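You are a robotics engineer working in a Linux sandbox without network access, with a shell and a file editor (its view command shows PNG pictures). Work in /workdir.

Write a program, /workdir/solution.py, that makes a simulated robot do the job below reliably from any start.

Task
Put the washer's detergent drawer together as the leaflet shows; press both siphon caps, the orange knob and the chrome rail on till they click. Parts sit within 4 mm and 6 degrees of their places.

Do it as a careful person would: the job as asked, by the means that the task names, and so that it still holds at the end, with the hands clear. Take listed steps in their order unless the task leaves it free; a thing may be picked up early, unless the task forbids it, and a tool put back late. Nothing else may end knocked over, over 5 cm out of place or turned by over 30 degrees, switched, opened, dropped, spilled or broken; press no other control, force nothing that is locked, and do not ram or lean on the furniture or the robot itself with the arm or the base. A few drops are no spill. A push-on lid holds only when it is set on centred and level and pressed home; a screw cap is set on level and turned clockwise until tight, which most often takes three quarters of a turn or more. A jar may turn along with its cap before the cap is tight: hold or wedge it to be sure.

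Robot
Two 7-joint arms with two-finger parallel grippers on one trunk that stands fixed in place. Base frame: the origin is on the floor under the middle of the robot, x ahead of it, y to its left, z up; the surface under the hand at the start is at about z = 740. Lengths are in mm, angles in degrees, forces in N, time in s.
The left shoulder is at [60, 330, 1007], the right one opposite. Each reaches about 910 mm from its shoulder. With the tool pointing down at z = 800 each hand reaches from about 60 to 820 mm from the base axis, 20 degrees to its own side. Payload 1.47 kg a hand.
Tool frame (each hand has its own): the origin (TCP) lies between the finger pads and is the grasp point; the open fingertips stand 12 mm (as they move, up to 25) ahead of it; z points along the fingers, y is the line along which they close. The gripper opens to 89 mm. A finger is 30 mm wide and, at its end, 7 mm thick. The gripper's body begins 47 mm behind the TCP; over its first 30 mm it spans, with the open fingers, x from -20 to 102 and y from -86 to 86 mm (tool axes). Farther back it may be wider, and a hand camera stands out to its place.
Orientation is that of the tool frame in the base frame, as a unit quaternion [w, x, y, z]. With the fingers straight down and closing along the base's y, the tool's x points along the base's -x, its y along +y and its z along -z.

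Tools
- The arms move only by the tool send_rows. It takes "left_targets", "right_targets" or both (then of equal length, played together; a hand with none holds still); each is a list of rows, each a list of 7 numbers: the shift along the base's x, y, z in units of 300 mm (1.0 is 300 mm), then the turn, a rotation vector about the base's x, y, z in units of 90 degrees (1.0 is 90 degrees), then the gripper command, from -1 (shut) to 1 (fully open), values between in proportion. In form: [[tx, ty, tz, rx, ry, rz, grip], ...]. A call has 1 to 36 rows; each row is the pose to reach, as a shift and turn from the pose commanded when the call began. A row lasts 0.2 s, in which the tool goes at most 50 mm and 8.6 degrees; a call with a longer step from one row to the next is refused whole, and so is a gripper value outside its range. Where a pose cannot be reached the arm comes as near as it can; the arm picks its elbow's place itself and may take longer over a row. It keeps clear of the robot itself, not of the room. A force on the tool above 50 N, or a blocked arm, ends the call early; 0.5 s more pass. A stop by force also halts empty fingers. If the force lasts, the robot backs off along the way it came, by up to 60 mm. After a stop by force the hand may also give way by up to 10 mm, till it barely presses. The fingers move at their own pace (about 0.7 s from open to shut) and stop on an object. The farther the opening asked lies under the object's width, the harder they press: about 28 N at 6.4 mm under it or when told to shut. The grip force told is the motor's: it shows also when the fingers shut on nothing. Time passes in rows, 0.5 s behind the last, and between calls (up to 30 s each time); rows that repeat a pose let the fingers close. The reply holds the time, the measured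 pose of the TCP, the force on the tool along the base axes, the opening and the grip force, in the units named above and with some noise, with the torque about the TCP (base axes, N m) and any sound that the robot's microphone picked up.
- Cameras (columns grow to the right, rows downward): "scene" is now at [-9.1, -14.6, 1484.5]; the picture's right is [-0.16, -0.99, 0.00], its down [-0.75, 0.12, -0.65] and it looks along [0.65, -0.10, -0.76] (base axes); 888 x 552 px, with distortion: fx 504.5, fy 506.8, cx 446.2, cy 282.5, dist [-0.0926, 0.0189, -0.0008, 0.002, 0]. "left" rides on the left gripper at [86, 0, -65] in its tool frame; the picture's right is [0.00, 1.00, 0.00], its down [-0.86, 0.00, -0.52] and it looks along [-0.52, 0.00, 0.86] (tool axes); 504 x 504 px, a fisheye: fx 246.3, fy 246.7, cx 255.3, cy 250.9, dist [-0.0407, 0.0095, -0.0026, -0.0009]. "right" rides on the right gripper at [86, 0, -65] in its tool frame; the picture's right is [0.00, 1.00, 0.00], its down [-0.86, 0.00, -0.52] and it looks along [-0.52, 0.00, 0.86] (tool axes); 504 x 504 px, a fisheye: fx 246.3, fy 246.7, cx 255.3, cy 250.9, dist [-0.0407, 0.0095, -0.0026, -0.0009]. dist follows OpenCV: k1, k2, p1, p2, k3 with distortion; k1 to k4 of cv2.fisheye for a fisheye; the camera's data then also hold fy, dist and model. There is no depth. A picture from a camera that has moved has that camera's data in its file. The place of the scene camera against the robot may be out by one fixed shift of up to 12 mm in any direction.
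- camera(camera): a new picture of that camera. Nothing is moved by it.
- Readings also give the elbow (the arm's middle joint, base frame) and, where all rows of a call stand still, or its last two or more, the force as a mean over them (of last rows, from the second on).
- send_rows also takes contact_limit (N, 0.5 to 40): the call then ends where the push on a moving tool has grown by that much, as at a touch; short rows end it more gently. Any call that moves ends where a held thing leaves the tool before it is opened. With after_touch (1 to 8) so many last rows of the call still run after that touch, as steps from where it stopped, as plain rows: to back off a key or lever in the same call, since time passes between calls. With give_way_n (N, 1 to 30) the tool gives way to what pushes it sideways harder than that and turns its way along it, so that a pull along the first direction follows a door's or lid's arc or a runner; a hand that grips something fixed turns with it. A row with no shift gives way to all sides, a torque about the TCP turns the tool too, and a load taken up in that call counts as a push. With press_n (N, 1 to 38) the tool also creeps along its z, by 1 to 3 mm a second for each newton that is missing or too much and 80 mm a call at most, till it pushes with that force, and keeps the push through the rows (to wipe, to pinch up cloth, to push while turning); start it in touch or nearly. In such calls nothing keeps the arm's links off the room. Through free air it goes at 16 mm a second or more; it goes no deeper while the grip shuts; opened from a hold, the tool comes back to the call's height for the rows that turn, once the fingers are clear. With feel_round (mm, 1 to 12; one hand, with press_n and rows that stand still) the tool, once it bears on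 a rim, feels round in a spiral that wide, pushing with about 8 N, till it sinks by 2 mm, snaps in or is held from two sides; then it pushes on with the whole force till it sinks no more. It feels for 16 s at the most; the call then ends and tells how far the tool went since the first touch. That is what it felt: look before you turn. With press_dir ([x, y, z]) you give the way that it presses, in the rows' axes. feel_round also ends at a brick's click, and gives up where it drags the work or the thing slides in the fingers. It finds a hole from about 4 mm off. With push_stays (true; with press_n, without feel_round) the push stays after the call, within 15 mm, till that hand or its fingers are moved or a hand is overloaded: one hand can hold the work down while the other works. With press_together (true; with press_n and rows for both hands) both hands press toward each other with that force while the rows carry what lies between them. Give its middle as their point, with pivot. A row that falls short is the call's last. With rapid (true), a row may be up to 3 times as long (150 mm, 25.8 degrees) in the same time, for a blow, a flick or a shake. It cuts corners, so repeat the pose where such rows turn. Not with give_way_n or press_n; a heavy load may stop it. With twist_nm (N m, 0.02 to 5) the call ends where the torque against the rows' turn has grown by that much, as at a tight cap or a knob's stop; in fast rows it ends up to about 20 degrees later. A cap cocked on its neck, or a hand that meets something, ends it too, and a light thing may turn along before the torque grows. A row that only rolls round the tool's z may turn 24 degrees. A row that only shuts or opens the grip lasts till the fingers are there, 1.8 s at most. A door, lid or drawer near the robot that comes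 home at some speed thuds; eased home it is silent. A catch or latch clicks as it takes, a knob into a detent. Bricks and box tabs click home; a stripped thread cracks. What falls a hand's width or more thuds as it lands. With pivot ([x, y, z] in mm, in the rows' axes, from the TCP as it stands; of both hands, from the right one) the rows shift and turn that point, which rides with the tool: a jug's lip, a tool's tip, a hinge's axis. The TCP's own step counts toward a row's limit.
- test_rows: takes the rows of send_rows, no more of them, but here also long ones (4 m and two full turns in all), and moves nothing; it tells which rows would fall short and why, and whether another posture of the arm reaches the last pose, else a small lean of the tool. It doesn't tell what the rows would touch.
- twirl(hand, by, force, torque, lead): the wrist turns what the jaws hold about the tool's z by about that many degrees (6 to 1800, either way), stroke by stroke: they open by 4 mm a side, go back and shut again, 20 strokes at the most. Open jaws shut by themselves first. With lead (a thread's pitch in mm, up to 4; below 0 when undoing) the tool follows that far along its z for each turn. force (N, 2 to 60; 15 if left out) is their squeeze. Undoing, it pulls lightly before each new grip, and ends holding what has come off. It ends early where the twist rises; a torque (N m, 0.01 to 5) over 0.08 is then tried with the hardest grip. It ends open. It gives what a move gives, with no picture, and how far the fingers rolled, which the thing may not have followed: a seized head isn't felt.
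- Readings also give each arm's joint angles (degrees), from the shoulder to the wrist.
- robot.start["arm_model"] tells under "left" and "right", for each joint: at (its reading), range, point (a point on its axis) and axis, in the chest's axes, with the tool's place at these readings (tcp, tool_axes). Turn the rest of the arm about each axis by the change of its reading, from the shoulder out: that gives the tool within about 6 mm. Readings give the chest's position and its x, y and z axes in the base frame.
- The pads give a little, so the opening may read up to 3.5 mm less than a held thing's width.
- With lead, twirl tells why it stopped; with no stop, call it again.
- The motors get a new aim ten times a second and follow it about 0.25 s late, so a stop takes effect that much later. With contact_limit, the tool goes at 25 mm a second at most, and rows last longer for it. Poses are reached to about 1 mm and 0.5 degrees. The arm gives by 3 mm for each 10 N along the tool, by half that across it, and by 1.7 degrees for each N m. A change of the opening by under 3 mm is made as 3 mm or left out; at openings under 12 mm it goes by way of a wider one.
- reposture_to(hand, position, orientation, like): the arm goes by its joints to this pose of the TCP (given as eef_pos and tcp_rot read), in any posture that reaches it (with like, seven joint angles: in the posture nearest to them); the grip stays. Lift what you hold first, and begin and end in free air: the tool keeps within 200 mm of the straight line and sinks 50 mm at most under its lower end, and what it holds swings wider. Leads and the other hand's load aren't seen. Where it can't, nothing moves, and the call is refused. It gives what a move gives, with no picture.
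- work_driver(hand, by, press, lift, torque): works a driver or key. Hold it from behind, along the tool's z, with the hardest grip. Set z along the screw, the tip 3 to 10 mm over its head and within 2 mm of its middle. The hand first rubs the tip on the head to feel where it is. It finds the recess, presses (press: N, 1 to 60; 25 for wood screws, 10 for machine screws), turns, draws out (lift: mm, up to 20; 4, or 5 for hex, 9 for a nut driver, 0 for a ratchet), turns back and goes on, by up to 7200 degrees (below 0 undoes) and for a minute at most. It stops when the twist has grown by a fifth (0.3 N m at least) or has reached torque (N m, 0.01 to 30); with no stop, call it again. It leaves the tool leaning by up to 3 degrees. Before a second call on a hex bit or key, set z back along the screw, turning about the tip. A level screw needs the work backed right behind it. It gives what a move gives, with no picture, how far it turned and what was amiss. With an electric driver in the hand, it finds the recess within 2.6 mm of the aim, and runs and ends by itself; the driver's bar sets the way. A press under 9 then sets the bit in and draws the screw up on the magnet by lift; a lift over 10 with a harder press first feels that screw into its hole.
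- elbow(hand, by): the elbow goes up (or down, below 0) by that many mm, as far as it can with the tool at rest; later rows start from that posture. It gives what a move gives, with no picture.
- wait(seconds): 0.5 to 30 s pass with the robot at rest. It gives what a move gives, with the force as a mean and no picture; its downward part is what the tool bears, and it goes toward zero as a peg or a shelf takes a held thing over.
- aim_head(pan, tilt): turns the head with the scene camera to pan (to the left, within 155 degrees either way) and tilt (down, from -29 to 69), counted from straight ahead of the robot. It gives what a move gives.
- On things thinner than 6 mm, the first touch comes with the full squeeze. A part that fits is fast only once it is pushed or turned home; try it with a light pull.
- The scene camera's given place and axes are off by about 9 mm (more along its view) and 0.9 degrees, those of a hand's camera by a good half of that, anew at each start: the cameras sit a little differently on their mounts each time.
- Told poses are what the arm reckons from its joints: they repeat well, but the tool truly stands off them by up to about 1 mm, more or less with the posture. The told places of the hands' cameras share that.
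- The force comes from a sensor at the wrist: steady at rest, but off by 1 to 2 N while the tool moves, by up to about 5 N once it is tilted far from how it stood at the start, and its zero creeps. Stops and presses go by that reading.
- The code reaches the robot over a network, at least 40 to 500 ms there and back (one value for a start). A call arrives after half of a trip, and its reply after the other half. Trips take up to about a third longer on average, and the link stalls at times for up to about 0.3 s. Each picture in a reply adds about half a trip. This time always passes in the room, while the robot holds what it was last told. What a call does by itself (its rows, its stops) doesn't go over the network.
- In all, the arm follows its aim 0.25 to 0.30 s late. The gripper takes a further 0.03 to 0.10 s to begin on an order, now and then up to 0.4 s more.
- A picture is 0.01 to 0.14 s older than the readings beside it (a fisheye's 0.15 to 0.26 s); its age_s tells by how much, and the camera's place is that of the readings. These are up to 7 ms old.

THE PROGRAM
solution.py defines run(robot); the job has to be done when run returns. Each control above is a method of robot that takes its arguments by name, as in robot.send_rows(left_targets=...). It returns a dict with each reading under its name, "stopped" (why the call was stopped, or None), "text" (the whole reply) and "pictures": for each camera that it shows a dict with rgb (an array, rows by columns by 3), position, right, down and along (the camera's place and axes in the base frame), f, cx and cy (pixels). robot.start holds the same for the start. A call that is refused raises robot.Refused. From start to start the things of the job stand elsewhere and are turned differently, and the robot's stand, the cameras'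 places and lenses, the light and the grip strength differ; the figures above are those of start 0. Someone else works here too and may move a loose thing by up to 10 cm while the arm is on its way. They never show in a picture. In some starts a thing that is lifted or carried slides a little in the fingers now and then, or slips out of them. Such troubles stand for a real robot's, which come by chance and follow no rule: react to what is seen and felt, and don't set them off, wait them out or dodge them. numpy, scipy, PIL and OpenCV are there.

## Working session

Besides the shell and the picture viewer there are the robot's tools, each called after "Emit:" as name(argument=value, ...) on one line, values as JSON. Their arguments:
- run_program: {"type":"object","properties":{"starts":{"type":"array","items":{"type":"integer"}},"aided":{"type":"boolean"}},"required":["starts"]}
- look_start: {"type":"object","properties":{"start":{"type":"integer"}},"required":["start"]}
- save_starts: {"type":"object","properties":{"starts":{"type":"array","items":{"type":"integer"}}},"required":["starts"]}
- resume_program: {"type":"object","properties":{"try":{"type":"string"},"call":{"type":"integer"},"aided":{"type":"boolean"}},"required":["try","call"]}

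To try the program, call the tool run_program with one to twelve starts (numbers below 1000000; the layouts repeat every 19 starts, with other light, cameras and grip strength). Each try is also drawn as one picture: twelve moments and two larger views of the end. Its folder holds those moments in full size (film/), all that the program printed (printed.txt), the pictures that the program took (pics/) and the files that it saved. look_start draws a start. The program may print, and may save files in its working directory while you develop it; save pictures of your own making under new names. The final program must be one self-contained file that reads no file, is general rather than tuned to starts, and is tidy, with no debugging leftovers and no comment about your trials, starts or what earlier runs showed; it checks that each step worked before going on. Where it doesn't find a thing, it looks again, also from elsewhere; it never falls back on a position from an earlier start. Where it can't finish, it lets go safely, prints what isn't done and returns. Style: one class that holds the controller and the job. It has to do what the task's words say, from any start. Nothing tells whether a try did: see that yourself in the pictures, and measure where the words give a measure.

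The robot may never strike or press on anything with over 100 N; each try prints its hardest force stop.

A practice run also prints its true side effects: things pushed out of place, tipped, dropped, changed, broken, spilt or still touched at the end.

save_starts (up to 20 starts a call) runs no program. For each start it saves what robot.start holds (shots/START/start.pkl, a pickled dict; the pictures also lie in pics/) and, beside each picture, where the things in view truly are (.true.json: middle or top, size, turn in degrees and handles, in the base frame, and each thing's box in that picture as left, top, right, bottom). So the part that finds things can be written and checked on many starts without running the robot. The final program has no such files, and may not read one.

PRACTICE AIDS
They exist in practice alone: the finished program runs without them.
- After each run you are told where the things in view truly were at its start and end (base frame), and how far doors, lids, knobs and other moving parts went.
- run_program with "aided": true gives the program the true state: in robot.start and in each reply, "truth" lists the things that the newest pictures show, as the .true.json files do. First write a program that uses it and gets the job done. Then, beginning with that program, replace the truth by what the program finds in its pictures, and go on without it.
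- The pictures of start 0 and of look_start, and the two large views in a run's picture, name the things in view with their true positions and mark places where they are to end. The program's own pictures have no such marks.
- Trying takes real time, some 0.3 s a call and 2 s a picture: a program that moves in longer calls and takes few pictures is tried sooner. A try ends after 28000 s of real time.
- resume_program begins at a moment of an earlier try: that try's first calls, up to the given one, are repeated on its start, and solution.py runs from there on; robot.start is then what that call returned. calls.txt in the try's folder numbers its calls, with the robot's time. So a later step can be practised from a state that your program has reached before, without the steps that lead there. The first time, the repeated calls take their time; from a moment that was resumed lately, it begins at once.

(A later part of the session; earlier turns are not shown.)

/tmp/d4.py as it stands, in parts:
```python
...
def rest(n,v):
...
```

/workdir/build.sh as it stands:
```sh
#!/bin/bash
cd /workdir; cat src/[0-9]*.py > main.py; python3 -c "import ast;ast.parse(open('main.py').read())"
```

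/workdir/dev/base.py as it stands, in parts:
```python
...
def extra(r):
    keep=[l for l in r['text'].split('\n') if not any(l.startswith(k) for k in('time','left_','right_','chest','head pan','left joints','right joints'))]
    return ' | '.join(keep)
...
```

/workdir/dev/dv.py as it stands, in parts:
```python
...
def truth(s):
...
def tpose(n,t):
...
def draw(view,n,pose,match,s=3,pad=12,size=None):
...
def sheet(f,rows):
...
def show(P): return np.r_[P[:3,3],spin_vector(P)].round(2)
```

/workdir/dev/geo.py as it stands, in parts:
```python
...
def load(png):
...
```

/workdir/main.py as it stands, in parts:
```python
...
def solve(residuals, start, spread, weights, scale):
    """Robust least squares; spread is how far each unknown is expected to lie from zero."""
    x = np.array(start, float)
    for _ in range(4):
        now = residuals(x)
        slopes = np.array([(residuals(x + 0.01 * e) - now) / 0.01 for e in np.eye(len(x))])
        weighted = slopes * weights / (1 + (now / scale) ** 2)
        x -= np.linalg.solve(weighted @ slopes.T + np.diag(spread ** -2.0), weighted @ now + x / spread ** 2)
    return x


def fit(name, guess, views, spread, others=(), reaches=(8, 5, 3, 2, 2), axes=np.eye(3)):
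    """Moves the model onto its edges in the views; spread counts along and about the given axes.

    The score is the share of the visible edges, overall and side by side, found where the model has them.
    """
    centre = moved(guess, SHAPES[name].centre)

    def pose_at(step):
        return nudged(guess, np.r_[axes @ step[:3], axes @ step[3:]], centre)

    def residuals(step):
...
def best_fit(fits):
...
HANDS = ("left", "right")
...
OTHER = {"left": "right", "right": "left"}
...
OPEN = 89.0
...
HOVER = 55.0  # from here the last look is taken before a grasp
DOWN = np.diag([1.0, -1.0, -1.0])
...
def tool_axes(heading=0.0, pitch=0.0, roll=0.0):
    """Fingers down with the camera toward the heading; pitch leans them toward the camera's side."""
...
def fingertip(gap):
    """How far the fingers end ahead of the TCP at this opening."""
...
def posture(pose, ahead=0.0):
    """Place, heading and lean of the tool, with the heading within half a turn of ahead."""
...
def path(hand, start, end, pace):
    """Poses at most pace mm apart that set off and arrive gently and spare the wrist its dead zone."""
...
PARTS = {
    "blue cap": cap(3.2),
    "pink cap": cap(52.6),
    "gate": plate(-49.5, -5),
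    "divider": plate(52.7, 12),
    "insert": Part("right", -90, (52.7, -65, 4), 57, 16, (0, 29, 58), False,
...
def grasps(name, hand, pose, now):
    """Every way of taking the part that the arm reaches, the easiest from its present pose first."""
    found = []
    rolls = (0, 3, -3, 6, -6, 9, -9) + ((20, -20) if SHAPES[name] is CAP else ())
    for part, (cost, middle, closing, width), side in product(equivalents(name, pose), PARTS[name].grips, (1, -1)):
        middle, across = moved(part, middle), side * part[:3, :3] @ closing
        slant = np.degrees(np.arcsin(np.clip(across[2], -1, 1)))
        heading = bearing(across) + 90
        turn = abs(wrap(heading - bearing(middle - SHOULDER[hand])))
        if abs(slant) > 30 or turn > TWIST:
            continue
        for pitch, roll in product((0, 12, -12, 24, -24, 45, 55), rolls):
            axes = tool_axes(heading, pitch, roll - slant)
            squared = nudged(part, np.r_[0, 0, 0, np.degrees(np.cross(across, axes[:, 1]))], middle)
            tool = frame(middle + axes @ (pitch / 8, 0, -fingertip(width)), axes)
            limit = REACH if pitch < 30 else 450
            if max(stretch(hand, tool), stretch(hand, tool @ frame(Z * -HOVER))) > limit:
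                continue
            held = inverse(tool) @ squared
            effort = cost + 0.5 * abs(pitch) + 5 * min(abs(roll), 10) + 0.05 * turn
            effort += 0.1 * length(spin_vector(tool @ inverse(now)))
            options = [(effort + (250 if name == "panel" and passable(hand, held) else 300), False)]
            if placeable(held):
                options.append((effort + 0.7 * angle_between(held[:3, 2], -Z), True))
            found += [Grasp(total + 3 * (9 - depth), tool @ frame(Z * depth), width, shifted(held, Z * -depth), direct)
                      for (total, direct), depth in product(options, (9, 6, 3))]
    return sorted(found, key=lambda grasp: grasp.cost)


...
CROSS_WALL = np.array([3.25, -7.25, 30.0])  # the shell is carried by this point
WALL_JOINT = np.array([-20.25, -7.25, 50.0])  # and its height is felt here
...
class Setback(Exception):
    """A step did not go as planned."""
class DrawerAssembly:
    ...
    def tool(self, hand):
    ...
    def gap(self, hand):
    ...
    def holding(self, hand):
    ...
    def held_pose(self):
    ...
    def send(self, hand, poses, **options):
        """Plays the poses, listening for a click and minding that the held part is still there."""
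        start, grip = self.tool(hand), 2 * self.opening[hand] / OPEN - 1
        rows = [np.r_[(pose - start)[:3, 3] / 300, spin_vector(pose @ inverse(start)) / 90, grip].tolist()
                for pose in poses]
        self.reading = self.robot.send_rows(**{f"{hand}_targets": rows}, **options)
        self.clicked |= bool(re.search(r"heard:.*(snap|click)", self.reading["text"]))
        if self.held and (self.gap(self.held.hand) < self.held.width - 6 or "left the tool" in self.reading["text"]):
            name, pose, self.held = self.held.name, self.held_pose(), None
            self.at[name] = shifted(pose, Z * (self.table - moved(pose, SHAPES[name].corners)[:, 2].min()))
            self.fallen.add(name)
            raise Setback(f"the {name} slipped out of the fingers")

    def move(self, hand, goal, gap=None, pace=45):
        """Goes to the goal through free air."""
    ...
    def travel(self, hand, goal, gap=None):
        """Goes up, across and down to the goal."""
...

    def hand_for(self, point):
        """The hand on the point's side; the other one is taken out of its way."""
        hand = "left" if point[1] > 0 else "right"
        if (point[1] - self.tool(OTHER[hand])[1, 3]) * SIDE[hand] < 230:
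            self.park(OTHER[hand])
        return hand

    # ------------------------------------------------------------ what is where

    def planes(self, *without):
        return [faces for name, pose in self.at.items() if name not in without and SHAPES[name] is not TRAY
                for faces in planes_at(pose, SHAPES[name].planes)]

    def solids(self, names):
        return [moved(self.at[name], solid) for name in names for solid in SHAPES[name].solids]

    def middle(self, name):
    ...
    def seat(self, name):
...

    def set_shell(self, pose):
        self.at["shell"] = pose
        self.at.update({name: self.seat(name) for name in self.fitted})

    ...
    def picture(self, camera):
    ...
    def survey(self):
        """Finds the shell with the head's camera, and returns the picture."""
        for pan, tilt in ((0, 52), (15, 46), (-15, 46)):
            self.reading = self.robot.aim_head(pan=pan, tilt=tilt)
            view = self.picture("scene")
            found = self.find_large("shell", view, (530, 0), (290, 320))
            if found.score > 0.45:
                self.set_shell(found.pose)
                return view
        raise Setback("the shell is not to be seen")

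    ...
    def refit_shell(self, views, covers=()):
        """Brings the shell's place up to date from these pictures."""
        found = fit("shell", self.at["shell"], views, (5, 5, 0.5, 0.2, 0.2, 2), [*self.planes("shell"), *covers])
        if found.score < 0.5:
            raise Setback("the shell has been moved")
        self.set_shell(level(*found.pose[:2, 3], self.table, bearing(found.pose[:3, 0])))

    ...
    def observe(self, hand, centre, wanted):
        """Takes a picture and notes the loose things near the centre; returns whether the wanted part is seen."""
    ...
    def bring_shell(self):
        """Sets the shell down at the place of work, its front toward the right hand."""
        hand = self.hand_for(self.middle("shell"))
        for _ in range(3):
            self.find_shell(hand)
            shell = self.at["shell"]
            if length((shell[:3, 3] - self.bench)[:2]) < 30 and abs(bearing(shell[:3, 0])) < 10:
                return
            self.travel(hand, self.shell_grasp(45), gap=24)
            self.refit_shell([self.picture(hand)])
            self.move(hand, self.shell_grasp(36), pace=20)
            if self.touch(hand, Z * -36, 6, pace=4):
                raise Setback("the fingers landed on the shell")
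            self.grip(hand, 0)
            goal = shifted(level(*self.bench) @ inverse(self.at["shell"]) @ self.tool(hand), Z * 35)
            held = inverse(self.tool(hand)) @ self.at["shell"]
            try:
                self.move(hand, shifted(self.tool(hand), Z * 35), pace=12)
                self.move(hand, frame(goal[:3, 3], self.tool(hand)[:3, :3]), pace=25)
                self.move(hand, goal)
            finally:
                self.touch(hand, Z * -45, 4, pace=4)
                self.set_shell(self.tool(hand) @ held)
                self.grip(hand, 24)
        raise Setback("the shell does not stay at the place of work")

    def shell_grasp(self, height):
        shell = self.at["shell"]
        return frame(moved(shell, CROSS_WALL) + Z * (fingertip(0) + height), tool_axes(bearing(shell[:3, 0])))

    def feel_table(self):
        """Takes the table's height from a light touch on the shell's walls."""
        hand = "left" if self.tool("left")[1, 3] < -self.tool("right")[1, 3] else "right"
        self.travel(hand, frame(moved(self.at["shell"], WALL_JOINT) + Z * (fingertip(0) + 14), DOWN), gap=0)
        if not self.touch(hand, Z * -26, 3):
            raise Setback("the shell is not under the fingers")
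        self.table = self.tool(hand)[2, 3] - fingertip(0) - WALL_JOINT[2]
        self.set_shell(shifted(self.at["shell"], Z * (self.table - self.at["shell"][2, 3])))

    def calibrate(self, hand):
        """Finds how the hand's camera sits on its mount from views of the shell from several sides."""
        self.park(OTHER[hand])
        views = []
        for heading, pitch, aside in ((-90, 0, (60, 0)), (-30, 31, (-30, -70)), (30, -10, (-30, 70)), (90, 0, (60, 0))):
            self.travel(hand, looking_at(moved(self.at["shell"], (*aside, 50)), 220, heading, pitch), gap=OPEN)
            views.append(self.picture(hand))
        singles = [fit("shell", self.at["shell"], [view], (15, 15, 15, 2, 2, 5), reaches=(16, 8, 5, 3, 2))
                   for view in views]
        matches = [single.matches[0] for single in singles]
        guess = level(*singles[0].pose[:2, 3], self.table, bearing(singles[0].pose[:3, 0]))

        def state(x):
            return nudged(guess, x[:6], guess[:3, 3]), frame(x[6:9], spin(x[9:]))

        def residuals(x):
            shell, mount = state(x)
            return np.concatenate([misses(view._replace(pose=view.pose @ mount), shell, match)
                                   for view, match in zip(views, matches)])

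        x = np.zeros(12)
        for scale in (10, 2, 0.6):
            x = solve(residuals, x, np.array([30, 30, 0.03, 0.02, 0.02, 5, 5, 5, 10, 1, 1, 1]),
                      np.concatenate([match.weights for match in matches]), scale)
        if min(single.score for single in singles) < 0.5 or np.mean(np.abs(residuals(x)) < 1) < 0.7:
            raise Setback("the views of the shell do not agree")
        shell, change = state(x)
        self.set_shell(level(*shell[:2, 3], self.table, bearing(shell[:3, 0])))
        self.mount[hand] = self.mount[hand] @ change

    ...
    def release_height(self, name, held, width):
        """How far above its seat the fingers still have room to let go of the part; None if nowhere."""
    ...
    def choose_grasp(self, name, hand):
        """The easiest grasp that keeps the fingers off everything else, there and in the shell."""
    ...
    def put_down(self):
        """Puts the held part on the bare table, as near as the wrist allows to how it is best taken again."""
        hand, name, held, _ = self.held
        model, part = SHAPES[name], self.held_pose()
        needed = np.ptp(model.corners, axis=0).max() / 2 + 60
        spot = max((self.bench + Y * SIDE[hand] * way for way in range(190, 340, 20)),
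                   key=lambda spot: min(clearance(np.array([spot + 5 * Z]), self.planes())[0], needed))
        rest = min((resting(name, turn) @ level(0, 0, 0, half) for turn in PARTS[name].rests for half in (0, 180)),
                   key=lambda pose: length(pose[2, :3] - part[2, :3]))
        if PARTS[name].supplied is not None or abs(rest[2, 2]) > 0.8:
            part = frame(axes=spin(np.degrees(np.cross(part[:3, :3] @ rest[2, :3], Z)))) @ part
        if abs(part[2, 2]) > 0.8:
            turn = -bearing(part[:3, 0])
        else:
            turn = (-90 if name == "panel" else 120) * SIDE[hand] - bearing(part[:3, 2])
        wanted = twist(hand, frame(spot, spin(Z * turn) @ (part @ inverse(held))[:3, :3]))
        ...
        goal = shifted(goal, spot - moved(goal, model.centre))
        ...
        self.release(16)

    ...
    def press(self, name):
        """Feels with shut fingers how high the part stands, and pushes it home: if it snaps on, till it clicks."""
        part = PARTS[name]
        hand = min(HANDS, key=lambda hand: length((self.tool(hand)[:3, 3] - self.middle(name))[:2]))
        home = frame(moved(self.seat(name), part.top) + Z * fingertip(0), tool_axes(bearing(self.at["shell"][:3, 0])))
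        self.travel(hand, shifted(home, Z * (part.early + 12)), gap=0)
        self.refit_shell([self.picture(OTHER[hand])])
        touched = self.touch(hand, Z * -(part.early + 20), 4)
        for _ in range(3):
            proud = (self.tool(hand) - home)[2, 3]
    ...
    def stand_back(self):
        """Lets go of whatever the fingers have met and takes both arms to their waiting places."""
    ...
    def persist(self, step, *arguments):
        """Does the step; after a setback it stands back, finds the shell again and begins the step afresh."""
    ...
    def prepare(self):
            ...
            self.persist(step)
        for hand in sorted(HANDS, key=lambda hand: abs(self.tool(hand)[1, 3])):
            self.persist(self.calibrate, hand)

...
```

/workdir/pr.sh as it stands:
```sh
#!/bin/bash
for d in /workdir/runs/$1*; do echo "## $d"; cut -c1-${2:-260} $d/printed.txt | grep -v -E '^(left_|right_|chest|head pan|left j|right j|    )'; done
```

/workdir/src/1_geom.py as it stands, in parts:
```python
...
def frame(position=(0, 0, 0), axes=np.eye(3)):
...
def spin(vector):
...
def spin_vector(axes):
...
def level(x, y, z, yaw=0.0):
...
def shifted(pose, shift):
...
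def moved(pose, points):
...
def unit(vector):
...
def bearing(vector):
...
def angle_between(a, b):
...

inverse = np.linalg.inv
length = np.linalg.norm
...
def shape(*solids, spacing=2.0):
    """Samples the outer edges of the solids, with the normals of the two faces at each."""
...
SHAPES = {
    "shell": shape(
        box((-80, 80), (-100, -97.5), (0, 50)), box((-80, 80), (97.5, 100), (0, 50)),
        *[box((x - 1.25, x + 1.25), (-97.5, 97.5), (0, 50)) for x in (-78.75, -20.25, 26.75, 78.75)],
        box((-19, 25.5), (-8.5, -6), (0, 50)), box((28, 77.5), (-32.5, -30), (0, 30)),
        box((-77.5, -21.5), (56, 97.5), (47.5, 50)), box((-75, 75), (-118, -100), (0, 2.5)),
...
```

```bash
cd /workdir && python3 - <<'E'
def sub(p,*pairs):
    s=open(p).read()
    for a,b in pairs:
        assert s.count(a)==1,(a,s.count(a))
        s=s.replace(a,b)
    open(p,'w').write(s)
open('/workdir/dev/ed.py','w').write('''def sub(p,*pairs):
    p='/workdir/src/'+{1:'1_geom',2:'2_vision',3:'3_hand',4:'4_job'}[p]+'.py' if isinstance(p,int) else p
    s=open(p).read()
    for a,b in pairs:
        assert s.count(a)==1,(a,s.count(a))
        s=s.replace(a,b)
    open(p,'w').write(s)
''')
sub('src/1_geom.py',('''inverse = np.linalg.inv''','''def turn_onto(a, b):
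    """The rotation vector that takes the direction a onto b."""
    return unit(np.cross(a, b)) * angle_between(a, b)


inverse = np.linalg.inv'''))
sub('src/3_hand.py',("np.degrees(np.cross(across, axes[:, 1]))","turn_onto(across, axes[:, 1])"))
sub('src/4_job.py',
("spin(np.degrees(np.cross(part[:3, :3] @ rest[2, :3], Z)))","spin(turn_onto(part[:3, :3] @ rest[2, :3], Z))"),
('''    # ------------------------------------------------------------ what is where
''','''    def hand_near(self, name):
        return min(HANDS, key=lambda hand: length((self.tool(hand)[:3, 3] - self.middle(name))[:2]))

    # ------------------------------------------------------------ what is where
'''),
('''hand = "left" if self.tool("left")[1, 3] < -self.tool("right")[1, 3] else "right"''','hand = self.hand_near("shell")'),
('''        for hand in sorted(HANDS, key=lambda hand: abs(self.tool(hand)[1, 3])):
''','''        first = self.hand_near("shell")
        for hand in (first, OTHER[first]):
'''),
('''        for _ in range(4):
            self.travel(hand, grasp.tool @ frame(Z * -HOVER), gap=grasp.opening)
            if not self.observe(hand, self.middle(name), name):
                raise Setback(f"the {name} is gone from where it was")
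            grasp = self.choose_grasp(name, hand)
            change = inverse(self.tool(hand)) @ grasp.tool @ frame(Z * -HOVER)
            if length(change[:3, 3]) < 15 and length(spin_vector(change)) < 15:
                break
        else:
            raise Setback(f"the {name} is seen in a new place each time")
        self.move(hand, grasp.tool @ frame(Z * -30), gap=grasp.opening, pace=20)
        self.missed.append(grasp.tool)
        self.close_on(hand, name, grasp.tool, grasp.held, grasp.width)
        self.missed.clear()
''','''        try:
            for _ in range(4):
                self.travel(hand, grasp.tool @ frame(Z * -HOVER), gap=grasp.opening)
                if not self.observe(hand, self.middle(name), name):
                    raise Setback(f"the {name} is gone from where it was")
                grasp = self.choose_grasp(name, hand)
                change = inverse(self.tool(hand)) @ grasp.tool @ frame(Z * -HOVER)
                if length(change[:3, 3]) < 15 and length(spin_vector(change)) < 15:
                    break
            else:
                raise Setback(f"the {name} is seen in a new place each time")
            self.move(hand, grasp.tool @ frame(Z * -30), gap=grasp.opening, pace=20)
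            self.close_on(hand, name, grasp.tool, grasp.held, grasp.width)
        except Setback:
            self.missed.append(grasp.tool)
            raise
        self.missed.clear()
'''),
('''        part = PARTS[name]
        hand = min(HANDS, key=lambda hand: length((self.tool(hand)[:3, 3] - self.middle(name))[:2]))
        home = frame(moved(self.seat(name), part.top) + Z * fingertip(0), tool_axes(bearing(self.at["shell"][:3, 0])))
        self.travel(hand, shifted(home, Z * (part.early + 12)), gap=0)
        self.refit_shell([self.picture(OTHER[hand])])
        touched = self.touch(hand, Z * -(part.early + 20), 4)
''','''        part, hand = PARTS[name], self.hand_near(name)
        top = moved(frame(part.seat), part.top)
        self.travel(hand, self.tips_at(top + Z * 32), gap=0)
        self.refit_shell([self.picture(hand)])
        home = self.tips_at(top)
        self.move(hand, shifted(home, Z * (part.early + 10)), pace=15)
        touched = self.touch(hand, Z * -(part.early + 18), 4)
'''),
('''    def shell_grasp(self, height):
        shell = self.at["shell"]
        return frame(moved(shell, CROSS_WALL) + Z * (fingertip(0) + height), tool_axes(bearing(shell[:3, 0])))

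''',''),
("self.shell_grasp(45)","self.tips_at(CROSS_WALL + Z * 45)"),
("self.shell_grasp(36)","self.tips_at(CROSS_WALL + Z * 36)"),
('''frame(moved(self.at["shell"], WALL_JOINT) + Z * (fingertip(0) + 14), DOWN)''','self.tips_at(WALL_JOINT + Z * 14)'),
('''    def set_shell(self''','''    def tips_at(self, point):
        """The tool pose, square to the shell, with the shut fingertips at that point of it."""
        return self.at["shell"] @ frame(point + Z * fingertip(0), DOWN)

    def set_shell(self'''),
('''self.set_shell(self.tool(hand) @ held)''','''self.set_shell(flat(self.tool(hand) @ held, self.table))'''),
('''        self.set_shell(level(*found.pose[:2, 3], self.table, bearing(found.pose[:3, 0])))''','''        self.set_shell(found.pose)'''),
('''        self.set_shell(level(*shell[:2, 3], self.table, bearing(shell[:3, 0])))''','''        self.set_shell(shell)'''),
('''        self.set_shell(shifted(self.at["shell"], Z * (self.table - self.at["shell"][2, 3])))''','''        self.set_shell(self.at["shell"])'''),
('''self.set_shell(flat(self.tool(hand) @ held, self.table))''','''self.set_shell(self.tool(hand) @ held)'''),
('''        self.at["shell"] = pose
''','''        self.at["shell"] = level(*pose[:2, 3], self.table, bearing(pose[:3, 0]))
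'''),
)
E
cat > dev/hook.py <<'E'
"dev wrapper: logs calls, keeps overlays of fits, saves the state at checkpoints, can force drops"
from dv import *
import main,time,traceback,os
LOG=[]
_fit=main.fit
def fit_logged(name,guess,views,*a,**k):
    f=_fit(name,guess,views,*a,**k); LOG.append((name,views,f)); del LOG[:-12]; return f
main.fit=fit_logged
class Spy:
    def __init__(s,r,n=0): s.r=r; s.n=n; s.Refused=r.Refused; s.start=r.start; s.t=r.start['time']
    def __getattr__(s,k):
        def call(**kw):
            out=getattr(s.r,k)(**kw); s.n+=1; s.t=out.get('time',s.t)
            txt=' | '.join(l for l in out['text'].split('\n') if l and not l.startswith(('time','left_','right_','chest','head pan','left joints','right joints')))
            if k!='camera' and txt and ('changed by as much' not in txt[:160] or 'heard' in txt): print(f'  [{s.n} t={s.t}]',txt[:22] if 'changed by as much' in txt else txt[:200]+str(out.get('left_joint angles') if 'left_targets' in kw else out.get('right_joint angles'))*('reach' in txt))
            return out
        return call
def r1(a): return np.round(np.asarray(a,float),1)
class Dev(DrawerAssembly):
    now=None; drops=(); drop_rows=(2,9); rng=np.random.default_rng()
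    def save(s,tag):
        pickle.dump({k:v for k,v in s.__dict__.items() if k not in('robot','reading')},open(f'state_{s.robot.n}.pkl','wb')); print(f'== {tag}: call {s.robot.n} t={s.robot.t} real={time.time()-T0:.0f} cpu={time.process_time():.0f}')
    def crops(s,name,views,f,tag,size=220):
        out=[]
        for v,m in zip(views,f.matches):
            im=draw(v,name,f.pose,m,size=size); cv2.putText(im,f'{s.robot.n} {tag} {f.score:.2f}',(2,12),0,.4,(0,255,255),1); out.append(cv2.copyMakeBorder(im,0,max(0,size-im.shape[0]),0,max(0,size-im.shape[1]),0))
        return out
    def locate(s,name,view,centre,thorough):
        f=super().locate(name,view,centre,thorough)
        if thorough:
            print(f'  {s.robot.n} locate',name,round(f.score,2),None if f.pose is None else f'{r1(moved(f.pose,SHAPES[name].centre))} x{bearing(f.pose[:3,0]):.0f} z{bearing(f.pose[:3,2]):.0f} tilt{angle_between(f.pose[:3,2],Z):.0f}')
            if f.pose is not None and (f.score<.7 or name in s.fallen): CROPS.extend(s.crops(name,[view],f,'loc'))
        return f
    def find_large(s,name,*a):
        f=super().find_large(name,*a); print(f'  {s.robot.n} large',name,round(f.score,2),r1(f.pose[:3,3]),round(bearing(f.pose[:3,0]))); return f
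    def refit_shell(s,views,covers=()):
        b=s.at['shell']
        try: super().refit_shell(views,covers)
        finally: s.sh=(round(float(LOG[-1][2].score),2),r1((s.at['shell']-b)[:2,3]))
        if len(views)==1 and (s.sh[0]<.7 or length(s.sh[1])>2): print(f'  {s.robot.n} refit',*s.sh)
    def find_in_hand(s,views):
        n=s.held.name; b=s.held.pose; del LOG[:]
        try: super().find_in_hand(views)
        finally:
            f=best_fit([l[2] for l in LOG if l[0]==n]); CROPS.extend(s.crops(n,views,f,'hand'))
            d=inverse(s.seat(n))@f.pose
            print(f'  {s.robot.n} hand {n} {f.score:.2f} shell',*s.sh,'off',r1(d[:3,3]),r1(spin_vector(d)),'slid',r1((s.held.pose-b)[:3,3]) if s.held else None)
    def calibrate(s,hand):
        super().calibrate(hand); print('  cal',hand,show(s.mount[hand]),show(s.at['shell']))
    def close_on(s,hand,name,tool,held,width):
        try: super().close_on(hand,name,tool,held,width)
        finally: print(f'  {s.robot.n} close',name,hand,r1(posture(tool)),width,s.gap(hand))
    def release(s,margin):
        if margin<10: d=inverse(s.seat(s.held.name))@s.held_pose(); print(f'  {s.robot.n} release',r1(d[:3,3]))
        super().release(margin)
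    def touch(s,hand,shift,force,pace=2):
        t=super().touch(hand,shift,force,pace)
        if force==12 and s.held: print(f'  {s.robot.n} down',t,r1((inverse(s.seat(s.held.name))@s.held_pose())[:3,3]))
        elif s.opening[hand]==0 and not s.held: print(f'  {s.robot.n} touch',force,t,round(s.tool(hand)[2,3]-fingertip(0)-s.table,1),r1(s.reading[f'{hand}_force']))
        return t
    def send(s,hand,poses,**o):
        if s.holding(hand) and s.held.name in s.drops and length((poses[-1]-s.tool(hand))[:2,3])>100:
            s.drops=list(s.drops); s.drops.remove(s.held.name); k=min(int(s.rng.integers(*s.drop_rows)),len(poses)-2); start=s.tool(hand)
            rows=[np.r_[(p-start)[:3,3]/300,spin_vector(p@inverse(start))/90,2*(s.opening[hand] if i<k-2 else min(89,s.held.width+8))/OPEN-1].tolist() for i,p in enumerate(poses[:k+1])]
            s.reading=s.robot.send_rows(**{f'{hand}_targets':rows}); print('  forced drop at row',k,r1(s.tool(hand)[:3,3]))
            poses=[s.tool(hand)]*3; o={}
        super().send(hand,poses,**o)
    def fit_part(s,name):
        if s.now!=name: s.now=name; s.save(name)
        return super().fit_part(name)
CROPS=[]; T0=time.time()
def finish():
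    for k in range(0,len(CROPS),40): sheet(f'fits{k//40}.png',[CROPS[i:i+8] for i in range(k,min(k+40,len(CROPS)),8)])
def start(robot,state=None):
    n=int(state.split('_')[-1][:-4]) if state else 0
    j=Dev(Spy(robot,n))
    if state: j.__dict__.update(pickle.load(open(state,'rb')))
    return j
def go(robot,parts=None,drops=(),state=None):
    j=start(robot,state); j.drops=drops
    try:
        if parts is None: j.run()
        else:
            if not state: j.prepare()
            for n in parts:
                try: j.persist(j.fit_part,n)
                except Setback as e:
                    print('FAILED',n,e)
                    if j.held: j.put_down()
            j.stand_back()
    except Exception: traceback.print_exc(file=sys.stdout)
    finish(); print(f'end t={j.robot.t} real={time.time()-T0:.0f} cpu={time.process_time():.0f}')
E
cat > solution.py <<'E'
import sys; sys.path.insert(0,'/workdir/dev')
from hook import *
def run(robot):
    go(robot)
E
./build.sh && cat > /tmp/t1.py <<'E'
import sys; sys.path.insert(0,'/workdir/dev')
from dv import *
import time
class R: start={}; Refused=Exception
for s in range(19):
    T=truth(s); j=DrawerAssembly(R); j.bench=np.array([440,0,740.]); j.at['shell']=level(440,0,740)
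    for n,t in T.items():
        if n=='shell': continue
        if 'tray' in n: j.at[n]=level(*t['centre'][:2],740,t['yaw'])
        elif 'cap' not in n: j.at[n]=tpose(n,t); j.at[n][2,3]=744
    j.tool=lambda h:frame((500,0,900),tool_axes(0,31))
    out=[]
    for n in PARTS:
        if n in j.at:
            t=time.time(); h=PARTS[n].tray
            try:
                g=j.choose_grasp(n,h); out.append(f"{n} {g.cost:.0f} {posture(g.tool)[3:].round().astype(int)} w{g.width} e{j.release_height(n,g.held,g.width)} {time.time()-t:.1f}s")
            except Setback as e: out.append(str(e))
        j.fitted.append(n); j.at[n]=j.seat(n)
    print(s,' | '.join(out))
E
python3 /tmp/t1.py
```

```text
0 gate 14 [-97   0   0] w12 e0 0.1s | divider 15 [-97   0   0] w12 e0 0.0s | insert 9 [-9  0  0] w46 e2 0.1s | cover 12 [-9  0  0] w30 e0 0.1s | knob 13 [8 0 0] w24 e0 0.4s | panel 15 [-99   0   0] w13.5 e0 0.1s | rail 24 [-99   0   0] w22 e0 0.1s
1 gate 13 [-86   0   0] w12 e0 0.0s | divider 13 [-86   0   0] w12 e0 0.0s | insert 8 [5 0 0] w46 e2 0.0s | cover 13 [5 0 0] w30 e0 0.1s | knob 12 [-1  0  0] w24 e0 0.4s | panel 13 [-85   0   0] w13.5 e0 0.0s | rail 22 [-85   0   0] w22 e0 0.0s
2 gate 14 [-90   0   0] w12 e0 0.0s | divider 14 [-90   0   0] w12 e0 0.0s | insert 9 [6 0 0] w46 e2 0.1s | cover 12 [6 0 0] w30 e0 0.1s | knob 13 [-5  0  0] w24 e0 0.3s | panel 14 [-84   0   0] w13.5 e0 0.0s | rail 23 [-84   0   0] w22 e0 0.0s
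3 gate 13 [-86   0   0] w12 e0 0.0s | divider 13 [-86   0   0] w12 e0 0.0s | insert 9 [6 0 0] w46 e2 0.0s | cover 13 [6 0 0] w30 e0 0.1s | knob 12 [-1  0  0] w24 e0 0.4s | panel 13 [-84   0   0] w13.5 e0 0.0s | rail 22 [-84   0   0] w22 e0 0.0s
4 gate 13 [-89   0   0] w12 e0 0.0s | divider 13 [-89   0   0] w12 e0 0.0s | insert 9 [-1  0  0] w46 e2 0.0s | cover 12 [-1  0  0] w30 e0 0.1s | knob 12 [-4  0  0] w24 e0 0.4s | panel 14 [-91   0   0] w13.5 e0 0.0s | rail 14 [-91   0   0] w22 e0 0.0s
5 gate 30 [ 10   0 -12] w26 e0 0.1s | divider 12 [-80   0   0] w12 e0 0.0s | insert 9 [-5  0  0] w46 e2 0.0s | cover 12 [-5  0  0] w30 e0 0.1s | knob 4 [-15   0   0] w24 e0 0.3s | panel 44 [-95   6   0] w13.5 e0 0.0s | rail 24 [-95   0   0] w22 e0 0.0s
6 gate 13 [-90   0   0] w12 e0 0.0s | divider 14 [-90   0   0] w12 e0 0.0s | insert 9 [6 0 0] w46 e2 0.0s | cover 13 [6 0 0] w30 e0 0.1s | knob 12 [-5  0  0] w24 e0 0.4s | panel 13 [-84   0   0] w13.5 e0 0.0s | rail 13 [-84   0   0] w22 e0 0.0s
7 gate 13 [-92   0   0] w12 e0 0.0s | divider 14 [-92   0   0] w12 e0 0.0s | insert 9 [-10   0   0] w46 e2 0.0s | cover 13 [-10   0   0] w30 e0 0.1s | knob 12 [-7  0  0] w24 e0 0.4s | panel 15 [-100    0    0] w13.5 e0 0.0s | rail 25 [-100    0    0] w22 e0 0.0s
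8 gate 13 [-87   0   0] w12 e0 0.0s | divider 13 [-87   0   0] w12 e0 0.0s | insert 9 [7 0 0] w46 e2 0.0s | cover 13 [7 0 0] w30 e0 0.1s | knob 12 [-2  0  0] w24 e0 0.4s | panel 13 [-83   0   0] w13.5 e0 0.0s | rail 22 [-83   0   0] w22 e0 0.0s
9 gate 14 [-93   0   0] w12 e0 0.0s | divider 14 [-93   0   0] w12 e0 0.0s | insert 8 [-3  0  0] w46 e2 0.0s | cover 12 [-3  0  0] w30 e0 0.1s | knob 12 [-8  0  0] w24 e0 0.4s | panel 14 [-93   0   0] w13.5 e0 0.0s | rail 14 [-93   0   0] w22 e0 0.0s
10 gate 12 [-83   0   0] w12 e0 0.0s | divider 12 [-83   0   0] w12 e0 0.0s | insert 9 [-5  0  0] w46 e2 0.0s | cover 12 [-5  0  0] w30 e0 0.1s | knob 13 [-18   0   0] w24 e0 0.4s | panel 14 [-95   0   0] w13.5 e0 0.0s | rail 23 [-95   0   0] w22 e0 0.0s
11 gate 13 [-90   0   0] w12 e0 0.0s | divider 14 [-90   0   0] w12 e0 0.0s | insert 8 [8 0 0] w46 e2 0.0s | cover 13 [8 0 0] w30 e0 0.1s | knob 12 [-5  0  0] w24 e0 0.4s | panel 13 [-82   0   0] w13.5 e0 0.0s | rail 22 [-82   0   0] w22 e0 0.0s
12 gate 29 [  0   0 -12] w26 e0 0.0s | divider 28 [  0   0 -12] w26 e0 0.0s | insert 8 [4 0 0] w46 e2 0.0s | cover 13 [4 0 0] w30 e0 0.1s | knob 12 [-5  0  0] w24 e0 0.3s | panel 43 [-86   6   0] w13.5 e0 0.0s | rail 22 [-86   0   0] w22 e0 0.0s
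13 gate 13 [-86   0   0] w12 e0 0.0s | divider 14 [-86   0   0] w12 e0 0.0s | insert 9 [6 0 0] w46 e2 0.0s | cover 12 [6 0 0] w30 e0 0.1s | knob 12 [-1  0  0] w24 e0 0.3s | panel 14 [-84   0   0] w13.5 e0 0.0s | rail 23 [-84   0   0] w22 e0 0.0s
14 gate 14 [-94   0   0] w12 e0 0.0s | divider 15 [-94   0   0] w12 e0 0.0s | insert 9 [-6  0  0] w46 e2 0.0s | cover 13 [-6  0  0] w30 e0 0.1s | knob 13 [11  0  0] w24 e0 0.3s | panel 15 [-96   0   0] w13.5 e0 0.0s | rail 15 [-96   0   0] w22 e0 0.0s
15 gate 13 [-91   0   0] w12 e0 0.0s | divider 14 [-91   0   0] w12 e0 0.0s | insert 8 [6 0 0] w46 e2 0.0s | cover 13 [6 0 0] w30 e0 0.1s | knob 12 [-6  0  0] w24 e0 0.4s | panel 13 [-84   0   0] w13.5 e0 0.0s | rail 13 [-84   0   0] w22 e0 0.0s
16 gate 13 [-85   0   0] w12 e0 0.0s | divider 13 [-85   0   0] w12 e0 0.0s | insert 9 [-6  0  0] w46 e2 0.1s | cover 12 [-6  0  0] w30 e0 0.1s | knob 12 [0 0 0] w24 e0 0.4s | panel 15 [-96   0   0] w13.5 e0 0.0s | rail 24 [-96   0   0] w22 e0 0.0s
17 gate 13 [-87   0   0] w12 e0 0.0s | divider 14 [-87   0   0] w12 e0 0.0s | insert 9 [-3  0  0] w46 e2 0.0s | cover 13 [-3  0  0] w30 e0 0.1s | knob 4 [-2  0  0] w24 e0 0.3s | panel 15 [-93   0   0] w13.5 e0 0.0s | rail 24 [-93   0   0] w22 e0 0.0s
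18 gate 14 [-95   0   0] w12 e0 0.0s | divider 15 [-95   0   0] w12 e0 0.0s | insert 9 [0 0 0] w46 e2 0.0s | cover 12 [0 0 0] w30 e0 0.1s | knob 13 [-10   0   0] w24 e0 0.3s | panel 14 [-90   0   0] w13.5 e0 0.0s | rail 14 [-90   0   0] w22 e0 0.0s
```

```bash
cd /workdir && python3 - <<'E'
import sys; sys.path.insert(0,'dev')
from ed import sub
sub(3,('''            effort += 0.1 * length(spin_vector(tool @ inverse(now)))''','''            effort += 0.05 * length(spin_vector(tool @ inverse(now)))'''),
('''                options.append((effort + 0.7 * angle_between(held[:3, 2], -Z), True))''','''                facing, *lean = posture(inverse(held))[3:]
                options.append((effort + 0.1 * abs(facing) + 0.7 * length(lean), True))'''))
E
./build.sh; python3 /tmp/t1.py | sed -n '1p;6p'
```

```text
0 gate 9 [-97   0   0] w12 e0 0.1s | divider 10 [-97   0   0] w12 e0 0.0s | insert 10 [-99   0   0] w60 e2 0.1s | cover 11 [-9  0  0] w30 e0 0.1s | knob 16 [-12   0   0] w24 e0 0.4s | panel 10 [-99   0   0] w13.5 e0 0.1s | rail 19 [-99   0   0] w22 e0 0.1s
5 gate 36 [-80   0 -24] w12 e0 0.0s | divider 8 [-80   0   0] w12 e0 0.0s | insert 10 [-95   0   0] w60 e2 0.1s | cover 11 [-5  0  0] w30 e0 0.1s | knob 6 [-15   0   0] w24 e0 0.4s | panel 40 [-95   6   0] w13.5 e0 0.0s | rail 19 [-95   0   0] w22 e0 0.0s
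```

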